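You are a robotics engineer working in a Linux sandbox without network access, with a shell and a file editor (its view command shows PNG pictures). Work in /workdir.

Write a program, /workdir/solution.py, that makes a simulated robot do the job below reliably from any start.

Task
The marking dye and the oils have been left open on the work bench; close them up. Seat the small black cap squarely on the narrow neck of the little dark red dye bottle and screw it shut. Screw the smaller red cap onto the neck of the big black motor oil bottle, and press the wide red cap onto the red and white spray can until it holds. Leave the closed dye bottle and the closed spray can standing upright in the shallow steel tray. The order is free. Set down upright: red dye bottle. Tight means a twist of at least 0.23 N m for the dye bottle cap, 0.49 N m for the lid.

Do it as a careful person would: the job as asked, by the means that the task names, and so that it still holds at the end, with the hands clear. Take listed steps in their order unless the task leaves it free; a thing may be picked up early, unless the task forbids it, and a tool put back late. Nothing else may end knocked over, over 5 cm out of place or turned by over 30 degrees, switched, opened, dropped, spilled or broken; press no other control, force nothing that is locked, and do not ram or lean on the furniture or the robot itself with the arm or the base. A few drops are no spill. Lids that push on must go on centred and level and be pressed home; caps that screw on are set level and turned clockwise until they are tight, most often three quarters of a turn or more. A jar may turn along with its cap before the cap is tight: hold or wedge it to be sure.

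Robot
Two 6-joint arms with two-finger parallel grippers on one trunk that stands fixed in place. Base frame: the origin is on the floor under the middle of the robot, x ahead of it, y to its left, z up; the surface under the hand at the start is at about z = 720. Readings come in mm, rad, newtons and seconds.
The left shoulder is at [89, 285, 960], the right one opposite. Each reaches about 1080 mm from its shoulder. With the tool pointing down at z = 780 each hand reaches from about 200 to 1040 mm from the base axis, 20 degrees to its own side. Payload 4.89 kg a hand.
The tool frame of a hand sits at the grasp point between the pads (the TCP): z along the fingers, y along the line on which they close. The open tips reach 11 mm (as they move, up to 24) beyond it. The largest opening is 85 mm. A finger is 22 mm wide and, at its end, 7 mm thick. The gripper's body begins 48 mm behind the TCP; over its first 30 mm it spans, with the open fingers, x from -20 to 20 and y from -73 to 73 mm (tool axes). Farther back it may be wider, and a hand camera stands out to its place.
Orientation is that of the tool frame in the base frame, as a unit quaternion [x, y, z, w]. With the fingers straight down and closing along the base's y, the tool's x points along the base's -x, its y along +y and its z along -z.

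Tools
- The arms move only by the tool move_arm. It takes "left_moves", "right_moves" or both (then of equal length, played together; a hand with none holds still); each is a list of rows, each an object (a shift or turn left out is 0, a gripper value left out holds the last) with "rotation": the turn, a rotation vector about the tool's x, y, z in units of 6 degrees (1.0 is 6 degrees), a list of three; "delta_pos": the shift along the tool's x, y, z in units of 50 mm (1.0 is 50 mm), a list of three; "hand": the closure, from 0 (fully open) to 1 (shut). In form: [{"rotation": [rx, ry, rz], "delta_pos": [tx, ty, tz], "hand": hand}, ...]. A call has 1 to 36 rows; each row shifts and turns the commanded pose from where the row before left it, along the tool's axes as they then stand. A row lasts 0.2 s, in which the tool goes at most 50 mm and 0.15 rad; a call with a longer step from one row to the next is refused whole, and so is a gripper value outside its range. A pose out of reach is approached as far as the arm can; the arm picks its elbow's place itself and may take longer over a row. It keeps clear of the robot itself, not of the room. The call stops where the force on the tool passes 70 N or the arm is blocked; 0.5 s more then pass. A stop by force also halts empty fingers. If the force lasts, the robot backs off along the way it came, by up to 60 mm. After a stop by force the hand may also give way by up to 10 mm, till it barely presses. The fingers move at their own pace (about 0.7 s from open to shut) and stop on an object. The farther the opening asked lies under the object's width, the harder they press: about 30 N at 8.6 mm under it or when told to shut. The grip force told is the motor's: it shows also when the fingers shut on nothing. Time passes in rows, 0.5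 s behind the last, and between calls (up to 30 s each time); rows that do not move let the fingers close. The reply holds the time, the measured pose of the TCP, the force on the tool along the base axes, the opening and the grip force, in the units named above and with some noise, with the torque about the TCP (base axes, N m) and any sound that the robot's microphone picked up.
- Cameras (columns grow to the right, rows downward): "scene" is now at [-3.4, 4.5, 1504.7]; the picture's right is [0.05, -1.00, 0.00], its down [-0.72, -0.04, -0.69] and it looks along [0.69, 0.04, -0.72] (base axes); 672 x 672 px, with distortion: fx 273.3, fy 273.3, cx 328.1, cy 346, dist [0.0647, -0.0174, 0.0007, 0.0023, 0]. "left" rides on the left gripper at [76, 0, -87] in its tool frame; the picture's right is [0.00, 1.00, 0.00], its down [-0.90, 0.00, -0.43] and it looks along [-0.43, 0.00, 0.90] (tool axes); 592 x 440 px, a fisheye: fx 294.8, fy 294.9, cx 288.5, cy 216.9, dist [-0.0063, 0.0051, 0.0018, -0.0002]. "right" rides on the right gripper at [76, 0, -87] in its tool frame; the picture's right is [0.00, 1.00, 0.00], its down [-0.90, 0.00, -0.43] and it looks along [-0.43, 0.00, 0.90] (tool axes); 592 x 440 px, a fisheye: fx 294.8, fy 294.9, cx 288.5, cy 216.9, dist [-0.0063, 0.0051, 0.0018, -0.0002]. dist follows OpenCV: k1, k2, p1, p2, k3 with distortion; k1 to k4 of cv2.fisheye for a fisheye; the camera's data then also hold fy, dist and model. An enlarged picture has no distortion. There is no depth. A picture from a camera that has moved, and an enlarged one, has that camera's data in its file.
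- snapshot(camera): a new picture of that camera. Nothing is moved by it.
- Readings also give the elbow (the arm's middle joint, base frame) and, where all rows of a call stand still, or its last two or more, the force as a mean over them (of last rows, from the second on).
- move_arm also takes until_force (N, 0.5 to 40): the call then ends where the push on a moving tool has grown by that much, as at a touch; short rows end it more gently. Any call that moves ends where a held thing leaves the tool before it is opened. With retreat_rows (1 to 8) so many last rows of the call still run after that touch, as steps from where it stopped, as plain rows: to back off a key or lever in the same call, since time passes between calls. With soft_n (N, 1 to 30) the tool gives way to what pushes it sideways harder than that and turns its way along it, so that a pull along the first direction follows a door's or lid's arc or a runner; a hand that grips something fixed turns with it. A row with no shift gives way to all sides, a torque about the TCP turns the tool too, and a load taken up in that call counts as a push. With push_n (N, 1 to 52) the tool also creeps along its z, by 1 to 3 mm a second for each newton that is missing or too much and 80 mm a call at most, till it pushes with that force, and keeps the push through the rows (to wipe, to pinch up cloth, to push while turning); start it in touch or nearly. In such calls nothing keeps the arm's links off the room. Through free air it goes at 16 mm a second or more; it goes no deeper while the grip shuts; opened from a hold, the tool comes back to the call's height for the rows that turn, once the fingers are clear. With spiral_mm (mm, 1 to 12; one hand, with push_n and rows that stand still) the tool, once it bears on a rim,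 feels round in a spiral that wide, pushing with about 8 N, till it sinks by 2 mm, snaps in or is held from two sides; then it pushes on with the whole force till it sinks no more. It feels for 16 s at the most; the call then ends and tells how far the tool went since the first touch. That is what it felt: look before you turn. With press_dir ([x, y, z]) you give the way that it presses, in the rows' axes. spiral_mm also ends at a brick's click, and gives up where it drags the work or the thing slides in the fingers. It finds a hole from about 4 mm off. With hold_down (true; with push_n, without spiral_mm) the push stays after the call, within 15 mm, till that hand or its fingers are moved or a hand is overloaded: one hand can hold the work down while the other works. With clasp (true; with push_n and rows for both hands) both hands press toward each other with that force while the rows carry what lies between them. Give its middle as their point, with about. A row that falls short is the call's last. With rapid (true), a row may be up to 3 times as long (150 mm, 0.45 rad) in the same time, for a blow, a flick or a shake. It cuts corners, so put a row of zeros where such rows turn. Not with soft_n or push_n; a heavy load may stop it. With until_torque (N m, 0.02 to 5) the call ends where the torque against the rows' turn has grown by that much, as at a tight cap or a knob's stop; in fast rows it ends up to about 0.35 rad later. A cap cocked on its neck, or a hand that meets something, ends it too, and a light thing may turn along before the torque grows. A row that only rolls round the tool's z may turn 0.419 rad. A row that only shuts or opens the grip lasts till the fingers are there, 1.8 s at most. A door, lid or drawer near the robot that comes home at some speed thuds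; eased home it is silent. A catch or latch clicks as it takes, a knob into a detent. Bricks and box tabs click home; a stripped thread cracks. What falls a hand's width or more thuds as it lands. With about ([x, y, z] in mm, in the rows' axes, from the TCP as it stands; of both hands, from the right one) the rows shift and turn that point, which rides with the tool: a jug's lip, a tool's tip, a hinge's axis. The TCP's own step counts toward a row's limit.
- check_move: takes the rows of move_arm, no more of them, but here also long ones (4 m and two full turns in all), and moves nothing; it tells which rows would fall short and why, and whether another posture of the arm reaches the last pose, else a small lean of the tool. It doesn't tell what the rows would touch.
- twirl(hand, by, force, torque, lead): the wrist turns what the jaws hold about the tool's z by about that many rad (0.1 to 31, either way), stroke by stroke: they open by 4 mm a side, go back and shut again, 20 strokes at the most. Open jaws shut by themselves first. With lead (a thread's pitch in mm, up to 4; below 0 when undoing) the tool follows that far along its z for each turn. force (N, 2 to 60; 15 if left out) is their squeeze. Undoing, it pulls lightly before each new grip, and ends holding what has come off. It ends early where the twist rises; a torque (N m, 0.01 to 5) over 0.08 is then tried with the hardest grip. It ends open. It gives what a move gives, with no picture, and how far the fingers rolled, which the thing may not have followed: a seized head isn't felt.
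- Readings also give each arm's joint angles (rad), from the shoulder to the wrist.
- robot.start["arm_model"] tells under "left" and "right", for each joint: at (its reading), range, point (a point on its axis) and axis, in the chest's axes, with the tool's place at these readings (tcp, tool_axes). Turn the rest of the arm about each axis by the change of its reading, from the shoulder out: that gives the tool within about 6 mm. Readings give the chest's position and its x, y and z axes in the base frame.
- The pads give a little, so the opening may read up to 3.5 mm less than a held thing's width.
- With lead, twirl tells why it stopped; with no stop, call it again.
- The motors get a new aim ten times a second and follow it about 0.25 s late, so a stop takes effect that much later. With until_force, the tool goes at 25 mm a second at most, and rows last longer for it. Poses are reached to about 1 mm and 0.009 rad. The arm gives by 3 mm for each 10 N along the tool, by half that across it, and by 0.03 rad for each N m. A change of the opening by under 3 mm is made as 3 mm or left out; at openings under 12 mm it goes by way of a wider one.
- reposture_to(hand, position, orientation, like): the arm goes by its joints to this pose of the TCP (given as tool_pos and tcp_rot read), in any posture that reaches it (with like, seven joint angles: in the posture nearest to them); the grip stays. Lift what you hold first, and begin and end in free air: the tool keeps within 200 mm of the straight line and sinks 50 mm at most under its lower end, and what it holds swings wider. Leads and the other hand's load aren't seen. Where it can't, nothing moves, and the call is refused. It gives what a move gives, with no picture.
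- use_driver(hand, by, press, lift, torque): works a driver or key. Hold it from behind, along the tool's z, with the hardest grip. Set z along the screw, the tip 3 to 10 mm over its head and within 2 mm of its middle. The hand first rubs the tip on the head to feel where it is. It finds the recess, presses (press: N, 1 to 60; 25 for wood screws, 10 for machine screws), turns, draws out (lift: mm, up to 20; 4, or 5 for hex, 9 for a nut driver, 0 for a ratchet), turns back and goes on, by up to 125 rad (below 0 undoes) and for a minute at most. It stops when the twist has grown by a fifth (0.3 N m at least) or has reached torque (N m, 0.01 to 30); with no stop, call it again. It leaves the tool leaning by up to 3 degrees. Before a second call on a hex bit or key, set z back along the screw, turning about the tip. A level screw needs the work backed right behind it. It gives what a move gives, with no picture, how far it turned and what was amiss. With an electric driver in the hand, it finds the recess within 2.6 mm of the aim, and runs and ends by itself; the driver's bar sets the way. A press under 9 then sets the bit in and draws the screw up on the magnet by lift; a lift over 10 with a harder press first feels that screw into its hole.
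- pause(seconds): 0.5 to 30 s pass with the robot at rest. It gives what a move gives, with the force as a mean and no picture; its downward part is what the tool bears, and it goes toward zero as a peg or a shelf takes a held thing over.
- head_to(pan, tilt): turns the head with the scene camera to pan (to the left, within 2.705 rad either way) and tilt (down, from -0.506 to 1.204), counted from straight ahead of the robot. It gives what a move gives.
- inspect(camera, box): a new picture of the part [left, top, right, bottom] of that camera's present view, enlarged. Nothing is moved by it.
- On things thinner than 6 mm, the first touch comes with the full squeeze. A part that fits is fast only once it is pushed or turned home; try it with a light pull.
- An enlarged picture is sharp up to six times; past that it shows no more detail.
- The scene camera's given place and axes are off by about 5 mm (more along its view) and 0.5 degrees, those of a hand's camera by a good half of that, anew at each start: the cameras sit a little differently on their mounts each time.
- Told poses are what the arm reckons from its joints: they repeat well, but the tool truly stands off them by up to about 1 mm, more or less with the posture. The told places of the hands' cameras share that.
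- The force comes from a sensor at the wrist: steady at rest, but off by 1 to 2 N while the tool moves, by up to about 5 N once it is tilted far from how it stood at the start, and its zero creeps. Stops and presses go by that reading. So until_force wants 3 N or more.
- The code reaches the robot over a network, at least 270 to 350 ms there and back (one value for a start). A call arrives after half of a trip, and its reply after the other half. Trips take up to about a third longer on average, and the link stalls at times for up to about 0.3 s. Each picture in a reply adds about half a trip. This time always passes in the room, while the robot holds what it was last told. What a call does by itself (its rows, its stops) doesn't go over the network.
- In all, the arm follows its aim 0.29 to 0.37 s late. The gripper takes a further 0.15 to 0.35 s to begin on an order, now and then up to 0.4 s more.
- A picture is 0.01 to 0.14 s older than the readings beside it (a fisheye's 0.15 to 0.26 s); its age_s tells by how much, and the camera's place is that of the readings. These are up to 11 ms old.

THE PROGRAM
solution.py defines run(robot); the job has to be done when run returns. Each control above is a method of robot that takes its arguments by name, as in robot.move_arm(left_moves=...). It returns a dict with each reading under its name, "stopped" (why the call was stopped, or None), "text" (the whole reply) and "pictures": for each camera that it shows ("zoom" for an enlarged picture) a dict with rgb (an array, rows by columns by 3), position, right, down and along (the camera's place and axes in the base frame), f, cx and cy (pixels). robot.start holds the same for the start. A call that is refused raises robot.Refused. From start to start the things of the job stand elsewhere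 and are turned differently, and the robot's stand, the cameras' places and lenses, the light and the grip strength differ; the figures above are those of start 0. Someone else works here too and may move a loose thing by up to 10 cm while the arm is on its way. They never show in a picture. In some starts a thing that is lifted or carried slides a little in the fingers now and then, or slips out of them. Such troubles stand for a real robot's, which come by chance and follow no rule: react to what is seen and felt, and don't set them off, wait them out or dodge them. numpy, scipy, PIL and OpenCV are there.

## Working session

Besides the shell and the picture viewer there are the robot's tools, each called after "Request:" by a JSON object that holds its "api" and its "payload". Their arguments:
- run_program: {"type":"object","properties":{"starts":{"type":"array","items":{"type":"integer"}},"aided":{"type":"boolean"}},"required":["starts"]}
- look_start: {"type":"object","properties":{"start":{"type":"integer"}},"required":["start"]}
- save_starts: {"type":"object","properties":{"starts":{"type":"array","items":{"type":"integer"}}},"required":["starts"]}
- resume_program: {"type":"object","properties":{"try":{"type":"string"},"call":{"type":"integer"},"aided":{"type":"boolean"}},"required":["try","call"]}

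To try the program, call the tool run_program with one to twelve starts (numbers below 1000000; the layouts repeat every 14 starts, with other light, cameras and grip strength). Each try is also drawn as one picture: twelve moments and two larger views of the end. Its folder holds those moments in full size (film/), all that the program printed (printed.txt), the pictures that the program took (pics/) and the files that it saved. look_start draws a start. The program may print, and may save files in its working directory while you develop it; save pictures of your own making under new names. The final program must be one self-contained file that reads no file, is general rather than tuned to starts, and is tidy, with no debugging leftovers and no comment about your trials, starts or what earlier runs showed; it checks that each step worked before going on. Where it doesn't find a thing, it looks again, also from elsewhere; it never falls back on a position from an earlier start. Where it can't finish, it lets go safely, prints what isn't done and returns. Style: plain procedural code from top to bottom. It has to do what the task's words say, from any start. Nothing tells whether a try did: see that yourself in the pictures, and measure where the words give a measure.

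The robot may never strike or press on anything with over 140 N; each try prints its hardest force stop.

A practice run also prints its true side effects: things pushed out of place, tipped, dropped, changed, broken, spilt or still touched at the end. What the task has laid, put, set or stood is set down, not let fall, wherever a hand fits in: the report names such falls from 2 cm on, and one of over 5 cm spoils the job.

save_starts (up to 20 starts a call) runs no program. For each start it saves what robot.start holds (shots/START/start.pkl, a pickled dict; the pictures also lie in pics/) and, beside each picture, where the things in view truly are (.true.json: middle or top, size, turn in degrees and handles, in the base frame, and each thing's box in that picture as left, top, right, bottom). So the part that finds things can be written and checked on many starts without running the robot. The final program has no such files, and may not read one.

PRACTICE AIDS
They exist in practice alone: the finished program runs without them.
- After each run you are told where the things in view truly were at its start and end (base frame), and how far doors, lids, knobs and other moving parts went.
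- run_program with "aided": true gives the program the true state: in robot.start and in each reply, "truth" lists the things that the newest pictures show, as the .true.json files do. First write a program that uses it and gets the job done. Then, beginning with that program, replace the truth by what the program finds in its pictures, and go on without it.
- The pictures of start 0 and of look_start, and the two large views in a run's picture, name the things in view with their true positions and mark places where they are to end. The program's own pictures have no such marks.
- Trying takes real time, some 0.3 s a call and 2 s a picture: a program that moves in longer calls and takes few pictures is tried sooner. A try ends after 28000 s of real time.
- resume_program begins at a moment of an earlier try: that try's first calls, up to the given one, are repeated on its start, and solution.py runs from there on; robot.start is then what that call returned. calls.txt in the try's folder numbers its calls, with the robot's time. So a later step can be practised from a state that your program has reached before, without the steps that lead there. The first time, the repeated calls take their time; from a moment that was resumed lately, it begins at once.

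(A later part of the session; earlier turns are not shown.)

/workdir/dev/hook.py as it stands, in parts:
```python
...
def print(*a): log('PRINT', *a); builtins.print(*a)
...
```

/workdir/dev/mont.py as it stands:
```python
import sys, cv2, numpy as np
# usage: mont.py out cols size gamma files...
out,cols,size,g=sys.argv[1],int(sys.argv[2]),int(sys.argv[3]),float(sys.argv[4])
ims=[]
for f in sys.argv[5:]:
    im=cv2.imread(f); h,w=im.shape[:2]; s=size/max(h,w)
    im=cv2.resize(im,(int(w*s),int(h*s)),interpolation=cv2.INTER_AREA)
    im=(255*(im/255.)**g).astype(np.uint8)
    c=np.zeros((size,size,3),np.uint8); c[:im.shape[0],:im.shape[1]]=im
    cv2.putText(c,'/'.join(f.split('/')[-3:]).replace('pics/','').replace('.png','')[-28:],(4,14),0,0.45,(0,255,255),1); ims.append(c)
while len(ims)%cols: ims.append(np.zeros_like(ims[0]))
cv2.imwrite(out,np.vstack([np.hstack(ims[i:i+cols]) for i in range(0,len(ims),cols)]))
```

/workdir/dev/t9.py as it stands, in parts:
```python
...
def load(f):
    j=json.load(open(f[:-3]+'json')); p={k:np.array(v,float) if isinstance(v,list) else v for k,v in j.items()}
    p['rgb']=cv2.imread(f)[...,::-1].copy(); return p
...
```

```bash
cd /workdir && sed -n '/^def body_grip/,/^def move_aside/p' solution.py
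```

```text
def body_grip(name, height, tilt):
    """The grip on the upright bottle or can at that height and tilt."""
    return grip_at(fan(foot_of(name, height), [tilt], (0, 0, 7))[0], name)


def pose_with(grip, foot, yaw):
    """The pose that brings the foot of the gripped thing to that point."""
    pose = np.array([*foot, yaw, grip['tilt']])
    pose[:3] -= tool_axes(pose) @ grip['foot']
    return pose


def foot_in(hand, grip):
    return reading(hand, 'tool_pos') + measured_axes(hand) @ grip['foot']


def settled(hand, what):
    call('pause', seconds=0.6)
    return reading(hand, what)


def is_gripping(hand, name):
    """Whether the fingers press on something as wide as that thing; the can's thin cap gives a little."""
    short = WIDTH[name] - settled(hand, 'gripper_width')
    return -3 < short < (11 if name == 'can cap' else 5) and reading(hand, 'grip_force') > 3


def close_on(hand, name, opening=0.0):
    set_opening(hand, opening)
    return is_gripping(hand, name)


def note_grip(hand, grip):
    """From here on the thing goes with the hand that has closed on it."""
    state['held'] = (hand, grip, foot_of(grip['name']))
    state['fallen'].discard(grip['name'])
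    del state['places'][grip['name']]


def check_grip(hand, grip):
    if not is_gripping(hand, grip['name']):
        raise RuntimeError(f"the {grip['name']} has slipped")


def let_go(hand, opening, then):
    state['held'] = None
    set_opening(hand, opening)
    glide(hand, then, step=20.0)


# ---------------------------------------------------------------- putting a cap on

def cap_opening(cap):
    return min(85.0, WIDTH[cap] + 20)


def cap_grasps(hand, cap):
    poses = np.vstack([fan(foot_of(cap, TIP_HEIGHT[cap] + 7 + 10 * abs(np.sin(np.radians(tilt)))), [tilt],
                           (0, 0, tip_reach(WIDTH[cap]) - 7)) for tilt in (0, -7, 7, -14, 14, -22, 22, -30, 30)])
    stages = [raised(poses, 70), raised(poses, 35), poses]
    return stages, merit(hand, stages, cap_opening(cap), [cap], alone=True)


def cap_seats(hand, grip, vessel):
    poses = np.array([pose_with(grip, foot_of(vessel, SEATED[vessel]), yaw) for yaw in YAWS])
    stages = [raised(poses, HEIGHT[vessel] - SEATED[vessel] + 35), poses]
    return stages, merit(hand, stages, cap_opening(vessel + ' cap'), [vessel], alone=True)


def hand_for_cap(vessel):
    cap, scores = vessel + ' cap', {}
    upright = {'foot': np.array([0, 0, tip_reach(WIDTH[cap]) + TIP_HEIGHT[cap]]), 'tilt': 0.0}
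    for hand in SIDE:
        stages, gaps = cap_grasps(hand, cap)
        scores[hand] = min((gaps - 0.4 * np.abs(stages[0][:, 4])).max(), cap_seats(hand, upright, vessel)[1].max())
        scores[hand] -= 0.01 * np.linalg.norm(foot_of(vessel) - shoulder(hand))
    return max(scores, key=scores.get)


def pinch_cap(hand, cap):
    """Close on the cap, gently on the can's thin one; return whether it is held."""
    return close_on(hand, cap, WIDTH[cap] - 6 if cap == 'can cap' else 0)


def pick_cap(hand, cap):
    set_opening(hand, cap_opening(cap))
    locate(hand, cap)
    stages, gaps = cap_grasps(hand, cap)
    above, _, grasp = go_to_best(hand, stages, gaps, 0.4 * np.abs(stages[0][:, 4]))
    confirm(hand, cap)
    glide(hand, raised(grasp, HEIGHT[cap] + 4), step=20.0)
    blocked = feel(hand, grasp, 6.0) and pose_of(hand)[2] > grasp[2] + 2.5
    if blocked or not pinch_cap(hand, cap):
        let_go(hand, cap_opening(cap), above)
        raise RuntimeError(f'the {cap} was missed')
    grip = grip_at(pose_of(hand), cap)
    note_grip(hand, grip)
    glide(hand, above, step=10.0)
    check_grip(hand, grip)
    return grip


def force_after_rise(hand, by):
    """Draw the hand up a little and read the upward force; readings after like moves compare best."""
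    play(hand, [{'delta_pos': (measured_axes(hand)[2] * by / 4 / 50).tolist()}] * 4)
    return settled(hand, 'ft_force')[2]


def holds_in_pull(hand, free):
    """Draw the cap up a little; if it takes up the vessel's weight, set it back and return True."""
    pull = free - force_after_rise(hand, 0.3 * (settled(hand, 'ft_force')[2] - free) + 4.5)
    if pull > 0.7:
        pull = np.median([pull, free - force_after_rise(hand, 1.5), free - force_after_rise(hand, 1.5)])
    if pull > 1.2:
        feel(hand, raised(pose_of(hand), -14), pull + 3, step=2.0)
    return pull > 1.2


def press_home(hand, free):
    """Press the cap on the can, harder if need be; return whether it holds."""
    set_opening(hand, 0)
    for force in (24.0, 34.0):
        play(hand, [{}] * 10, push_n=force, press_dir=(-measured_axes(hand)[2]).tolist())
        if holds_in_pull(hand, free):
            return True
    return False


def lower_cap(hand, grip, vessel, yaw, offset, hover):
    """Lower the cap, offset from the vessel's middle, until it touches."""
    settle(hand, pose_with(grip, foot_of(vessel, hover) + [*offset, 0.0], yaw))
    check_grip(hand, grip)
    if not feel(hand, pose_with(grip, foot_of(vessel, SEATED[vessel] - 20) + [*offset, 0.0], yaw), 4.0, step=1.6):
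        raise RuntimeError(f'the cap did not meet the {vessel}')


def find_neck(hand, grip, vessel, yaw, free):
    """Try the likeliest spots on the bottle's mouth until the cap sinks over the neck or holds on it.

    The cap may have slid along the fingers, so the first touch is off centre, to learn the mouth's height.
    """
    offsets = grid(3.6, 0.3)
    chance = np.exp(-(offsets ** 2).sum(axis=1) / 2.6)
    offset, hover, touches = 2.8 * tool_axes(pose_of(hand))[:2, 1], HEIGHT[vessel] + 14, []
    for _ in range(25):
        lower_cap(hand, grip, vessel, yaw, offset, hover)
        *tried, height = foot_in(hand, grip) - foot_of(vessel)
        if (touches and height < min(*touches[-2:], HEIGHT[vessel] + 4) - 10) or holds_in_pull(hand, free):
            return True
        touches.append(height)
        chance *= 0.1 + ramp(np.linalg.norm(offsets - tried, axis=1), 0.5, 1.3)
        offset, hover = offsets[chance.argmax()], max(height, HEIGHT[vessel]) + 4
        glide(hand, raised(pose_of(hand), foot_of(vessel, hover)[2] - foot_in(hand, grip)[2]), step=15.0)
    return False


def seat_cap(hand, grip, vessel):
    """Bring the cap over the vessel and get it on; return the pose to withdraw to."""
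    if not is_still_there(hand, vessel, grip['load']):
        locate(hand, vessel, grip['load'])
    stages, gaps = cap_seats(hand, grip, vessel)
    above, _ = go_to_best(hand, stages, gaps, 0.06 * np.abs(wrapped(stages[0][:, 3] - grip['yaw'])), grip['load'])
    free = np.mean([force_after_rise(hand, 1.5) for _ in range(3)])
    if vessel == 'can':
        lower_cap(hand, grip, vessel, above[3], (0.0, 0.0), HEIGHT[vessel] + 14)
        on_nozzle = foot_in(hand, grip)[2] > BENCH + HEIGHT[vessel] - 5
        seated = not on_nozzle and press_home(hand, free)
    else:
        seated = find_neck(hand, grip, vessel, above[3], free)
    if not seated:
        glide(hand, above, step=15.0)
        raise RuntimeError(f'the cap would not go on the {vessel}')
    state['places'][vessel][:2] = foot_in(hand, grip)[:2]
    return above


def put_cap_on(vessel):
    hand, cap = hand_for_cap(vessel), vessel + ' cap'
    park(OTHER[hand])
    locate(hand, vessel)
    above = seat_cap(hand, pick_cap(hand, cap), vessel)
    state['closed'].add(vessel)
    let_go(hand, cap_opening(cap), above)


# ---------------------------------------------------------------- screwing a cap tight

def side_grasps(hand, name, heights, tilts):
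    """Ways to take a bottle or the can by its body, with their gaps."""
    if name == 'oil':
        yaws = place_of(name)[2] + np.arange(-360.0, 361.0, 180.0)
        poses = np.array([[*foot_of(name, z), yaw, tilt] for yaw in yaws for tilt in tilts for z in heights])
        poses[:, :2] -= 36.0 * unit(tool_axes(poses)[:, :2, 2])
    else:
        poses = np.vstack([fan(foot_of(name, z), tilts, (0, 0, 7)) for z in heights])
    stages = [backed(poses, 70.0), backed(poses, 35.0), poses]
    return stages, merit(hand, stages, 85.0, [name], alone=True)


def take_hold(hand, name, stages):
    blocked = feel(hand, stages[-1], 6.0, step=5.0) and np.linalg.norm((pose_of(hand) - stages[-1])[:3]) > 8
    if blocked or not close_on(hand, name):
        let_go(hand, 85, stages[0])
        raise RuntimeError(f'the {name} was missed')


def tightening_plans(vessel):
    """Pairs of hands at work, best first: (score, turning hand, its first pose, its stroke, the other's stages)."""
    cap, plans = vessel + ' cap', []
    turns = fan(foot_of(vessel, SEATED[vessel] + TIP_HEIGHT[cap]), [0], (0, 0, tip_reach(WIDTH[cap])))
    for hand, helper in OTHER.items():
        room = merit(hand, [turns, raised(turns, 45)], WIDTH[cap] + 14, [vessel], alone=True)
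        centres, radii, _ = arm_balls(hand, turns, WIDTH[cap] + 14)
        stages, gaps = side_grasps(helper, vessel, *HOLDS[vessel])
        for k in np.flatnonzero(gaps > max(NARROW, gaps.max() - 15)):
            theirs, their_radii, _ = arm_balls(helper, np.array([stages[0][k], stages[2][k]]), 85.0)
            free = np.minimum(room, gap_between(centres, radii, np.vstack(theirs), np.tile(their_radii, 2)))
            for count in (5, 10, 15, 28):
                least = np.lib.stride_tricks.sliding_window_view(free, count + 1).min(axis=1)
                gap, first = min(gaps[k], least.max()), turns[least.argmax() + count]
                if gap > NARROW:
                    plans.append((gap + 0.25 * count, hand, first, 10.0 * count, [poses[k] for poses in stages]))
    return sorted(plans, key=lambda plan: -plan[0])


def workable_plan(vessel):
    plans = tightening_plans(vessel)
    for _, hand, first, stroke, stages in plans[:4] + plans[4:100:6]:
        if route(OTHER[hand], stages[0], PARKED[OTHER[hand]], other_pose=first)[0] > NARROW:
            return hand, first, stroke, stages
    raise RuntimeError(f'there is no room for both hands at the {vessel} bottle')


def roll(hand, by, pace, **options):
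    """Turn clockwise about the fingers, following the thread; return the angle turned and any stop."""
    start, count = pose_of(hand)[3], int(np.ceil(by / pace))
    row = {'rotation': [0, 0, by / count / 6], 'delta_pos': [0, 0, by / count / 360 * THREAD_PITCH / 50]}
    stopped = play(hand, [row] * count, **options)
    return start - pose_of(hand)[3], stopped


def turn_until_tight(hand, vessel, first, stroke, slack):
    """Turn the gripped cap stroke by stroke, in small steps once it is snug; return the greatest twist."""
    cap, turned, twist, snug = vessel + ' cap', 0.0, 0.0, False
    for _ in range(60):
        left = stroke - (first[3] - pose_of(hand)[3])
        if left < 8:
            set_opening(hand, WIDTH[cap] + 14)
            glide(hand, np.append(pose_of(hand)[:3], first[3:]))
            if not close_on(hand, cap):
                break
        elif snug:
            turned += roll(hand, 4.0, 2.0)[0]
            twist = max(twist, settled(hand, 'torque')[2] - slack)
        else:
            angle, snug = roll(hand, left, 5.0, until_torque=0.12)
            turned += angle
        if twist > 1.45 * TIGHT[vessel] or turned > 720:
            break
    return twist


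def screw_tight(vessel):
    def room():
        return max([plan[0] for plan in tightening_plans(vessel)], default=0.0)
    cap, opening = vessel + ' cap', WIDTH[vessel + ' cap'] + 14
    if vessel == 'dye' and room() < 12:
        move_aside(vessel, room)
    measure(workable_plan(vessel)[0], vessel)
    hand, first, stroke, stages = workable_plan(vessel)
    helper = OTHER[hand]
    park(helper)
    set_opening(hand, opening)
    travel(hand, raised(first, 45))
    confirm(hand, vessel)
    if feel(hand, first, 5.0) or not close_on(hand, cap):
        let_go(hand, opening, raised(first, 45))
        raise RuntimeError(f'the {cap} was missed')
    slack = settled(hand, 'torque')[2]
    try:
        set_opening(helper, 85)
        travel(helper, stages[0])
        take_hold(helper, vessel, stages)
        twist = turn_until_tight(hand, vessel, first, stroke, slack)
        set_opening(hand, opening)
        let_go(helper, 85, stages[0])
        park(helper)
    finally:
        let_go(hand, opening, raised(pose_of(hand), 45))
    if twist < 1.2 * TIGHT[vessel]:
        raise RuntimeError(f'the {cap} took a twist of only {twist:.2f} N m')


# ---------------------------------------------------------------- carrying

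def set_downs(hand, grip, spots):
    poses = np.array([pose_with(grip, spot, yaw) for spot in spots for yaw in YAWS])
    stages, spared = [raised(poses, LIFT), poses, backed(poses, 35.0), backed(poses, 70.0)], ['tray', grip['name']]
    opening = min(85.0, WIDTH[grip['name']] + 14)
    return stages, np.minimum(merit(hand, stages, opening, spared, alone=True),
                              merit(hand, [poses], opening, spared, grip['load'], alone=True))


def carrying_plan(hand, name, spots):
    """The roomiest way to take the thing to one of the spots, as (gap, height, tilt, yaw) of the grasp."""
    best, other_pose = (-np.inf, *CARRIES[name][0], 0.0), PARKED[OTHER[hand]]
    for rank, (height, tilt) in enumerate(CARRIES[name]):
        stages, gaps = side_grasps(hand, name, [height], [tilt])
        grip = body_grip(name, height, tilt)
        downs, down_gaps = set_downs(hand, grip, spots)
        pairs = np.minimum.outer(gaps, down_gaps) - 0.01 * np.abs(np.subtract.outer(stages[0][:, 3], downs[0][:, 3]))
        take, put = np.unravel_index(pairs.argmax(), pairs.shape)
        gap = pairs[take, put]
        if gap - rank > max(best[0], 0):
            start = raised(stages[-1][take], LIFT)
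            gap = min(gap, route(hand, downs[0][put], start, [name], grip['load'], other_pose)[0] + 3)
        best = max(best, (gap - rank, height, tilt, stages[0][take, 3]))
    return best


def red_strip(hand, grip, lowest):
    """How red the hand's camera sees a strip up the held thing's near side, one row for each mm."""
    foot, tcp = foot_in(hand, grip), reading(hand, 'tool_pos')
    picture = zoom(hand, tcp, 0.75)
    near = unit((picture['position'] - foot) * [1, 1, 0])
    turn = np.linspace(-0.4, 0.4, 9)[:, None]
    arc = WIDTH[grip['name']] / 2 * (np.cos(turn) * near + np.sin(turn) * np.cross(UP, near))
    heights = np.arange(lowest, round(grip['height']) + 35)[:, None, None]
    return sample(picture['reddish'], pixels_of(picture, foot + arc + heights * UP))


def slide_in(hand, grip):
    """How far the bottle or the can seems to have slid down since the fingers closed, and whether that is plain."""
    misfits = cv2.matchTemplate(red_strip(hand, grip, -70), grip['strip'], cv2.TM_SQDIFF)[::-1, 0]
    return misfits.argmin(), misfits.min() < 0.55 * misfits[0]


def lift(hand, name):
    """Lift the bottle or the can a little at a time, looking whether it comes along; return its grip."""
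    start, grip = pose_of(hand), grip_at(pose_of(hand), name)
    note_grip(hand, grip)
    grip['strip'] = red_strip(hand, grip, -10)
    for height in np.linspace(0, LIFT, 9)[1:]:
        glide(hand, raised(start, height), step=5.0)
        check_grip(hand, grip)
        slide, plain = slide_in(hand, grip)
        if plain and slide > 13:
            raise RuntimeError(f'the {name} has slid down in the fingers')
    return grip


def touch_down(hand, grip):
    feel(hand, raised(pose_of(hand), BENCH - 25 - foot_in(hand, grip)[2]), 5.0)


def leave_standing(hand, grip):
    state['places'][grip['name']] = np.array([*foot_in(hand, grip)[:2], 0.0])
    let_go(hand, min(85.0, WIDTH[grip['name']] + 14), backed(pose_of(hand), 70.0))


def carry(hand, name, spots):
    """Take the dye bottle or the can by its body and stand it on one of the spots, the first if it can."""
    set_opening(hand, 85)
    measure(hand, name)
    _, height, tilt, yaw = carrying_plan(hand, name, spots)
    stages, gaps = side_grasps(hand, name, [height], [tilt])
    stages = go_to_best(hand, stages, gaps, 0.1 * np.abs(stages[0][:, 3] - yaw))
    confirm(hand, name)
    take_hold(hand, name, stages)
    grip = lift(hand, name)
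    rank = np.repeat(np.arange(len(spots)), len(YAWS))
    above = go_to_best(hand, *set_downs(hand, grip, spots), 4.0 * rank, grip['load'])[0]
    check_grip(hand, grip)
    touch_down(hand, grip)
    if foot_in(hand, grip)[2] - slide_in(hand, grip)[0] > spots[0][2] + 10:
        glide(hand, above, step=10.0)
        raise RuntimeError(f'something is in the way under the {name}')
    leave_standing(hand, grip)
    confirm(hand, name)


def free_spots(name):
    """The bare spots of the bench that no other thing stands near."""
    others = [(place, BULK[other][0]) for other, place in state['places'].items() if other != name]
    return [spot for spot in state['bare'] if all(prism_distance(spot, *other) > 55 for other in others)]


def move_aside(name, worth):
```

```bash
cd /workdir && sed -n '/^def travel/,/^def go_to_best/p' solution.py; sed -n '/^def route/,/^def travel/p' solution.py | head -90; grep -n "^CARRIES\|^LIFT" -A2 solution.py; python dev/zl.py runs/046_start840 530 620 | head -30; cat dev/zl.py
```

```text
def travel(hand, goal, load=(), step=40.0):
    _, corners = route(hand, goal, load=load)
    if corners is None:
        raise RuntimeError(f'there is no clear way for the {hand} hand')
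    glide(hand, *corners, step=step)


def park(hand):
    if np.abs(pose_of(hand) - PARKED[hand]).max() > 5:
        travel(hand, PARKED[hand])


# ---------------------------------------------------------------- choosing poses

def fan(point, tilts, offset=(0.0, 0.0, 0.0)):
    """Poses from all round and at each tilt that have the point at that offset in the tool's axes."""
    poses = np.array([[*point, yaw, tilt] for tilt in tilts for yaw in YAWS], float)
    poses[:, :3] -= tool_axes(poses) @ np.asarray(offset, float)
    return poses


def raised(poses, by):
    return poses + np.array([0.0, 0.0, by, 0.0, 0.0])


def backed(poses, by):
    return poses - by * np.concatenate([tool_axes(poses)[..., 2], 0 * poses[..., 3:]], axis=-1)


def merit(hand, stages, opening, touching=(), load=(), alone=False):
    """The least gap over the stages of each way to do a thing; more than ROOMY is no better."""
    other_pose = PARKED[OTHER[hand]] if alone else None
    gaps = [clearance(hand, poses, opening, touching, load, other_pose) for poses in stages]
    return np.minimum(ROOMY, np.min(gaps, axis=0))


def go_to_best(hand, stages, gaps, cost=0.0, load=()):
def route(hand, goal, start=None, touching=(), load=(), other_pose=None):
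    """A way to the goal that keeps clear of everything, as (gap, corners)."""
    def gaps(poses):
        return clearance(hand, poses, float(reading(hand, 'gripper_width')), touching, load, other_pose)
    first, goal = np.asarray(pose_of(hand) if start is None else start, float), np.asarray(goal, float)
    least = min(NARROW, gaps(first)[0] - 3)
    wanted, best, refusals = gaps([first, goal]).min() - 3, (-np.inf, None), 0
    for tried, corners in enumerate(ways_between(first, goal, len(load) > 0)):
        if gaps(corners).min() > max(best[0], least):
            gap = gaps(path_through([first, *corners], 20.0, 6.0)).min()
            if gap > max(best[0], least):
                if start is None and not robot_agrees(hand, corners):
                    refusals += 1
                else:
                    best = (gap, corners)
        if refusals > 8 or best[0] >= min(wanted, 30 if tried < 12 else 12):
            break
    return best


def travel(hand, goal, load=(), step=40.0):
22:LIFT = 120.0               # clears the clutter even if the carried thing slides down in the fingers
23-TRAY_FLOOR = 4.0
24-THREAD_PITCH = 3.5
--
33:CARRIES = {'dye': ((74, -45), (86, -60)), 'can': ((108, -60), (112, -70))}
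34-RIGHTINGS = {'dye': ((74, -45), (86, -60), (74, 45), (74, 60), (80, 75), (86, 83)),
35-             'can': ((108, -60), (112, -70), (100, 62), (100, 75), (100, 90))}
534 328 [ 286 -113  844] [ 0.64 -0.76 -0.08] yaw -50
543 333 [ 324 -161  809] [ 0.64 -0.76 -0.08] yaw -50
547 336 [ 325 -161  824] [ 0.64 -0.76 -0.08] yaw -50
551 339 [ 324 -161  840] [ 0.64 -0.76 -0.08] yaw -50
555 342 [ 325 -159  854] [ 0.64 -0.77 -0.08] yaw -50
559 345 [ 325 -161  869] [ 0.64 -0.76 -0.08] yaw -50
563 348 [ 325 -160  885] [ 0.64 -0.76 -0.08] yaw -50
567 351 [ 325 -161  899] [ 0.64 -0.76 -0.08] yaw -50
571 355 [ 324 -161  914] [ 0.64 -0.76 -0.08] yaw -50
575 358 [ 325 -161  929] [ 0.64 -0.76 -0.08] yaw -50
593 372 [ -11    0 1493] [ 0.58  0.   -0.81] yaw -180
617 373 [ -11    0 1493] [ 0.58  0.   -0.81] yaw -180
# lists the zoom pictures of a run with time and camera place
import sys,glob,json,numpy as np
d=sys.argv[1]; t0,t1=map(float,sys.argv[2:4])
T=[float(l.split()[1]) for l in open(d+'/calls.txt') if 'inspect' in l]; F=sorted(glob.glob(d+'/pics/*_zoom.png'),key=lambda f:int(f.split('/')[-1].split('_')[0]))
for t,f in zip(T,F):
    if t0<=t<=t1:
        j=json.load(open(f[:-4]+'.json')); print('%.0f'%t,f.split('/')[-1][:-9],np.round(j['position']).astype(int),np.round(j['along'],2),'yaw %.0f'%np.degrees(np.arctan2(-j['right'][0],j['right'][1])))
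```

```bash
cd /workdir && python dev/mont.py /tmp/m1.png 5 256 0.8 $(for n in 333 336 339 342 345 348 351 355 358 372; do echo runs/046_start840/pics/${n}_zoom.png; done) && sed -n '/^def go_to_best/,/^# ---/p' solution.py
```

```text
def go_to_best(hand, stages, gaps, cost=0.0, load=()):
    """Travel to the first stage of the roomiest way that the hand can get to; return that way's stages."""
    turn = np.abs(stages[0][:, 3] - pose_of(hand)[3])
    order = [k for k in np.argsort(cost + 0.02 * turn - gaps) if gaps[k] > NARROW]
    for k in order[:4] + order[4:60:7]:
        _, corners = route(hand, stages[0][k], load=load)
        if corners is not None and robot_agrees(hand, corners + [poses[k] for poses in stages[1:]]):
            step, turn = (15.0, 4.0) if holds_vessel() else (30.0, 7.5) if len(load) else (40.0, 7.5)
            glide(hand, *corners, step=step, turn=turn)
            return [poses[k] for poses in stages]
    raise RuntimeError(f'the {hand} hand has no room')


def settle(hand, pose):
    """Go the last short way to the pose and correct what is left over."""
    for _ in range(3):
        if np.linalg.norm(pose_of(hand)[:2] - pose[:2]) < 0.3 and abs(pose_of(hand)[2] - pose[2]) < 1:
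            break
        glide(hand, pose, step=15.0)


# ---------------------------------------------------------------- finding things in a picture
```

View /tmp/m1.png

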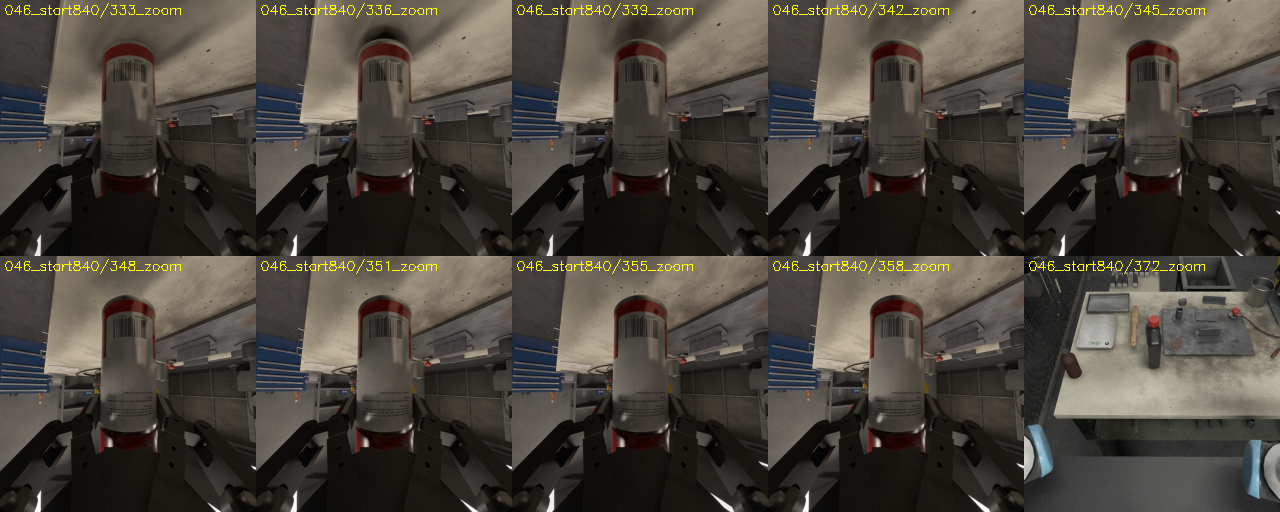

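```bash
cd /workdir && cat > dev/ends.py <<'EOF'
# picks the end zooms of a run: last tray view and last oil cap view
import sys,glob,json,numpy as np
out=[]
for d in sys.argv[1:]:
    F=sorted(glob.glob(d+'/pics/*_zoom.png'),key=lambda f:int(f.split('/')[-1].split('_')[0]))
    heads=[i for i,f in enumerate(F) if json.load(open(f[:-4]+'.json'))['position'][2]>1450]
    tray=[f for f in F if json.load(open(f[:-4]+'.json'))['position'][0]>600 ]
    out+=[F[-5],F[-4],F[-1]]
print(' '.join(out))
EOF
python dev/mont.py /tmp/m2.png 6 260 0.75 $(python dev/ends.py $(for s in 841 843 844 846 847 849 850 851 852 853 863; do echo runs/046_start$s; done))
```

```text
(no output)
```

View /tmp/m2.png

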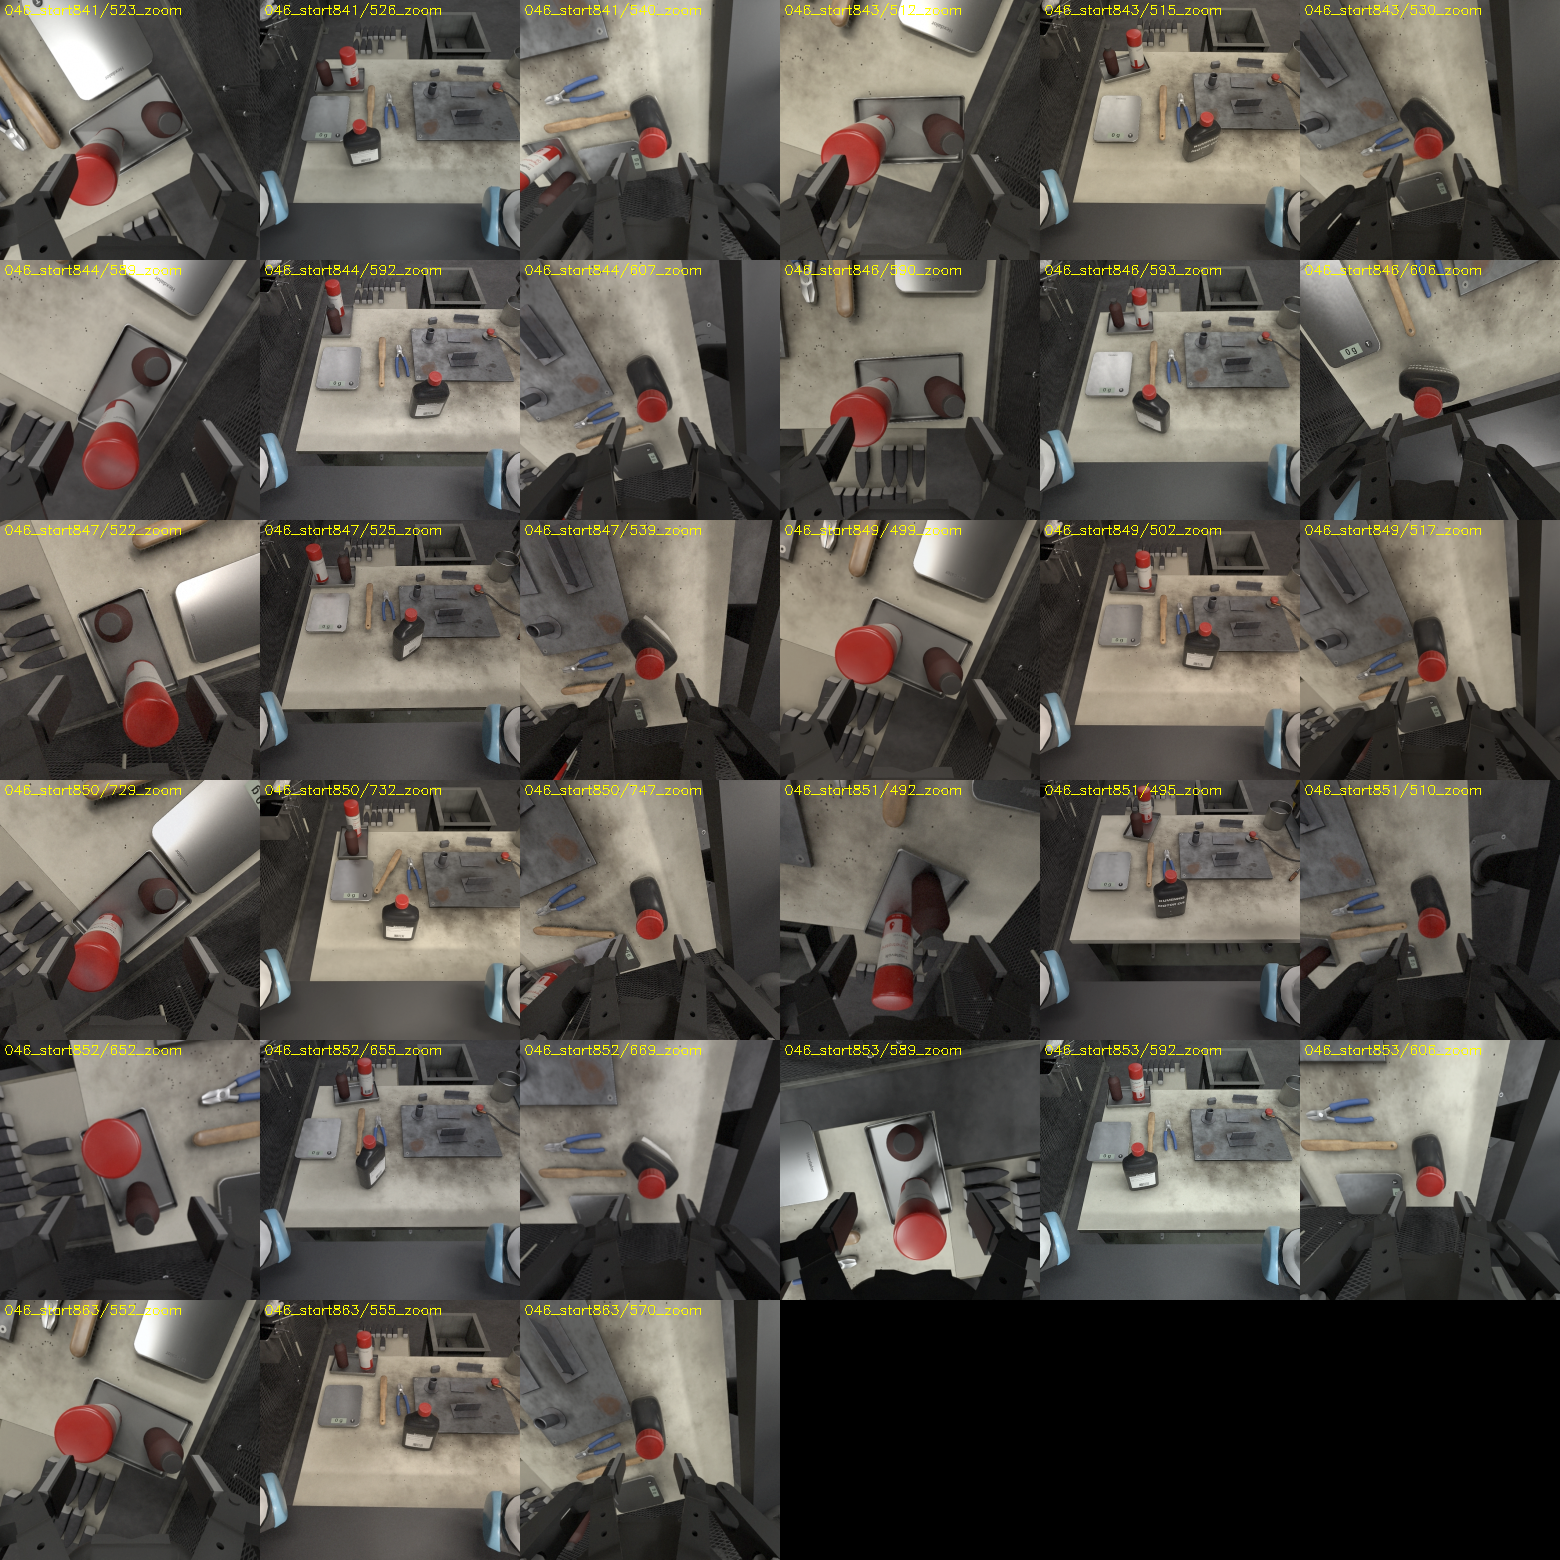

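View /workdir/runs/046_start850/film.png

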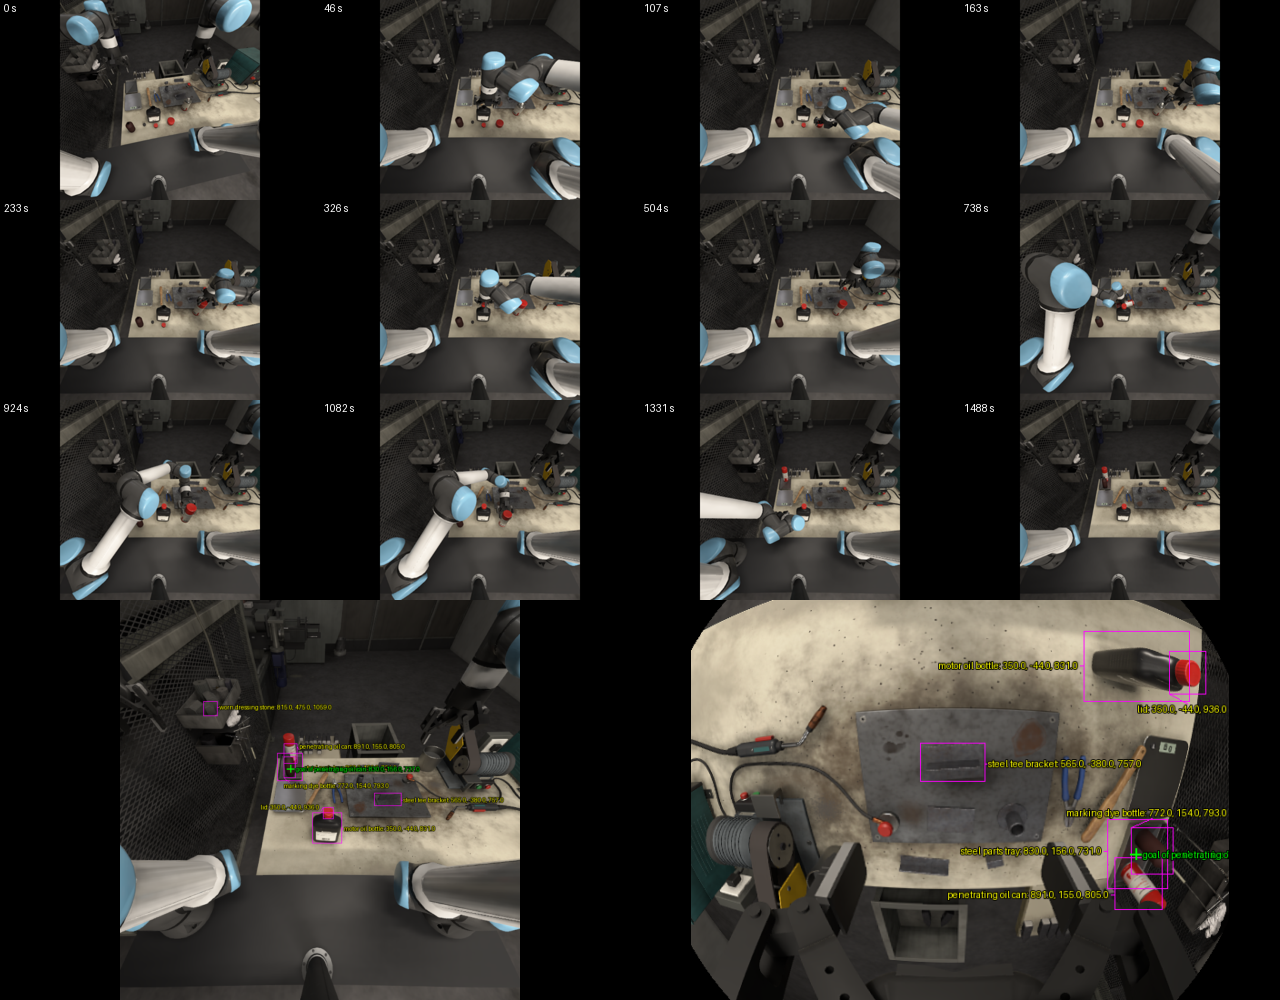

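```bash
cd /workdir && cmp solution.py runs/046_start850/solution.py && cmp solution.py dev/old/clean_046.py && echo same; grep -n -i "open(\|pickle\|truth\|import \|sleep\|\.save\|imwrite\|print(\|trial\|start [0-9]\|run [0-9]" solution.py; echo ---; grep -n "#" solution.py | grep -v "# -----" | cut -c1-150; echo ---; sed -n 1,40p solution.py; python dev/zl.py runs/046_start850 500 1000 | awk '$0 ~ /14[0-9][0-9]\]|15[0-9][0-9]\]/' | head
```

```text
same
8:import cv2
9:import numpy as np
10:from scipy import spatial
11:from scipy.spatial.transform import Rotation
228:        print(f'{step.__name__}: {trouble}')
1390:            print('Not done:', words)
---
21:ROOMY, NARROW = 25.0, 3.0  # gaps to other things: ample, and the least that will do
22:LIFT = 120.0               # clears the clutter even if the carried thing slides down in the fingers
28:TIP_HEIGHT = {'dye cap': 1.0, 'oil cap': 3.0, 'can cap': 16.0}  # of the fingertips, over a gripped cap's rim
29:SEATED = {'dye': 132.0, 'oil': 207.5, 'can': 131.0}             # of the rim of a cap that is set on
30:TIGHT = {'dye': 0.23, 'oil': 0.49}                              # N m
31:# Where to take a body: heights and tilts to steady it; pairs of height and tilt to carry it and to stand it up.
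37:# The room that each thing takes, with its cap on, as upright prisms: (height, half length, half width, corner).
47:# How things look, in level sections: (height, radius) or (height, half length, half width, corner), and for a
48:# fallen thing in upright ones: (distance from its middle, radius, height of its axis).
49:# body: sections that span the outline; rims: further edges; paint: (colour, slope of the surface, section);
50:# rings: (height, least radius, greatest radius) of the circles that show from straight above;
51:# period: the turn after which a thing that is not round looks the same again.
189:    # The bench's low clutter; the hand against its own upper arm, forearm and shoulder.
199:    # The cage wall with its shelves and hanging tools; the robot's own plate.
447:    picture['edges'][..., 2] = 0.0  # the credit for an edge of any direction, given only where the view is blocked
---
"""Cap the dye bottle, the motor oil bottle and the spray can; stand the dye bottle and the can in the tray.

Lengths are in mm and angles in degrees, in the base frame. A hand's pose is (x, y, z, yaw, tilt): at
yaw 0 and tilt 0 the fingers point down with the camera on the robot's side, and a positive tilt swings
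the fingers toward the camera's side. A thing's place is (x, y, yaw) on the bench. Heights of things count
from the bench.
"""
import cv2
import numpy as np
from scipy import spatial
from scipy.spatial.transform import Rotation

BENCH = 720.0
UP = np.array([0.0, 0.0, 1.0])
SIDE = {'left': 1.0, 'right': -1.0}
OTHER = {'left': 'right', 'right': 'left'}
PARKED = {'left': (420.0, 440.0, 1230.0, 0.0, 0.0), 'right': (480.0, -380.0, 1150.0, 0.0, 0.0)}
CAMERA_ON_TOOL = np.array([76.0, 0.0, -87.0])
CAMERA_AXES = np.array([[0.0, 1.0, 0.0], [-0.902, 0.0, -0.431], [-0.431, 0.0, 0.902]])
YAWS = np.arange(-260.0, 261.0, 10.0)
ROOMY, NARROW = 25.0, 3.0  # gaps to other things: ample, and the least that will do
LIFT = 120.0               # clears the clutter even if the carried thing slides down in the fingers
TRAY_FLOOR = 4.0
THREAD_PITCH = 3.5

WIDTH = {'dye cap': 28, 'oil cap': 40, 'can cap': 66, 'dye': 56, 'oil': 58, 'can': 66}
HEIGHT = {'dye cap': 14, 'oil cap': 22, 'can cap': 46, 'dye': 139, 'oil': 223, 'can': 162}
TIP_HEIGHT = {'dye cap': 1.0, 'oil cap': 3.0, 'can cap': 16.0}  # of the fingertips, over a gripped cap's rim
SEATED = {'dye': 132.0, 'oil': 207.5, 'can': 131.0}             # of the rim of a cap that is set on
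TIGHT = {'dye': 0.23, 'oil': 0.49}                              # N m
# Where to take a body: heights and tilts to steady it; pairs of height and tilt to carry it and to stand it up.
HOLDS = {'dye': ((70, 88), (-70, 70, 80, 90)), 'oil': ((90, 120, 145), (-80, -65, -50, 50, 65, 80))}
CARRIES = {'dye': ((74, -45), (86, -60)), 'can': ((108, -60), (112, -70))}
RIGHTINGS = {'dye': ((74, -45), (86, -60), (74, 45), (74, 60), (80, 75), (86, 83)),
             'can': ((108, -60), (112, -70), (100, 62), (100, 75), (100, 90))}

# The room that each thing takes, with its cap on, as upright prisms: (height, half length, half width, corner).
BULK = {
    'dye cap': [(14, 14, 14, 14)], 'oil cap': [(22, 20, 20, 20)], 'can cap': [(46, 33, 33, 33)],
    'dye': [(108, 28, 28, 28), (121, 21, 21, 21), (147, 14, 14, 14)],
589 375 [ -11    0 1494] [ 0.58  0.   -0.81] yaw -180
616 376 [ -11    0 1494] [ 0.58  0.   -0.81] yaw -180
758 430 [ -11    0 1494] [ 0.58  0.   -0.81] yaw -180
784 431 [ -11    0 1494] [ 0.58  0.   -0.81] yaw -180
```

```bash
cd /workdir && F=$(ls runs/046_start850/pics/*_zoom.png | sort -t/ -k4 -n | head -1); python dev/mont.py /tmp/m3.png 4 400 0.75 $F runs/046_start850/pics/375_zoom.png runs/046_start850/pics/430_zoom.png runs/046_start850/pics/732_zoom.png
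```

```text
(no output)
```

View /tmp/m3.png

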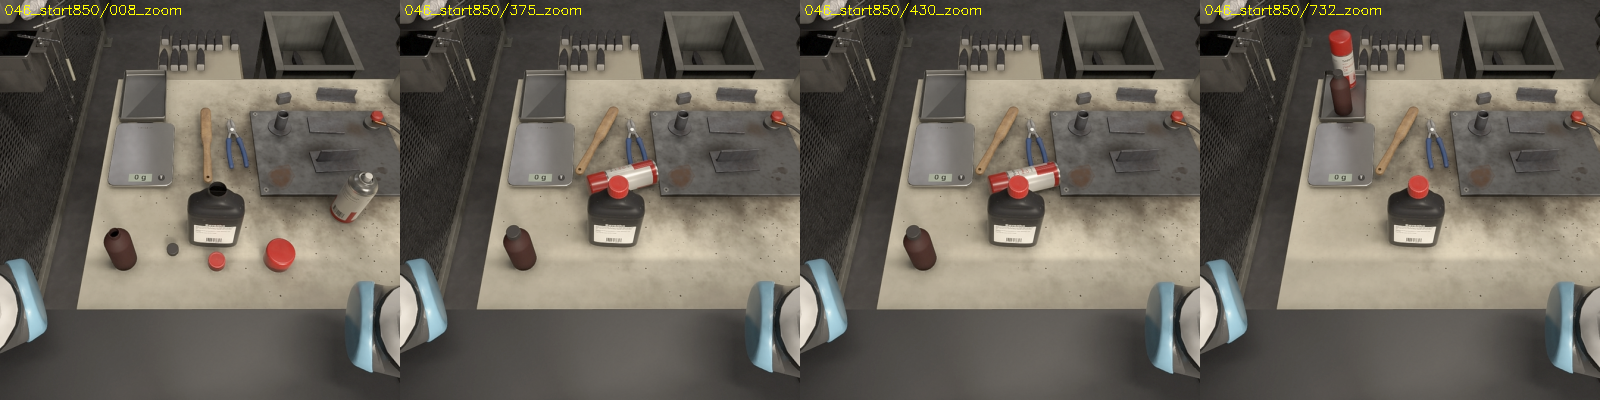

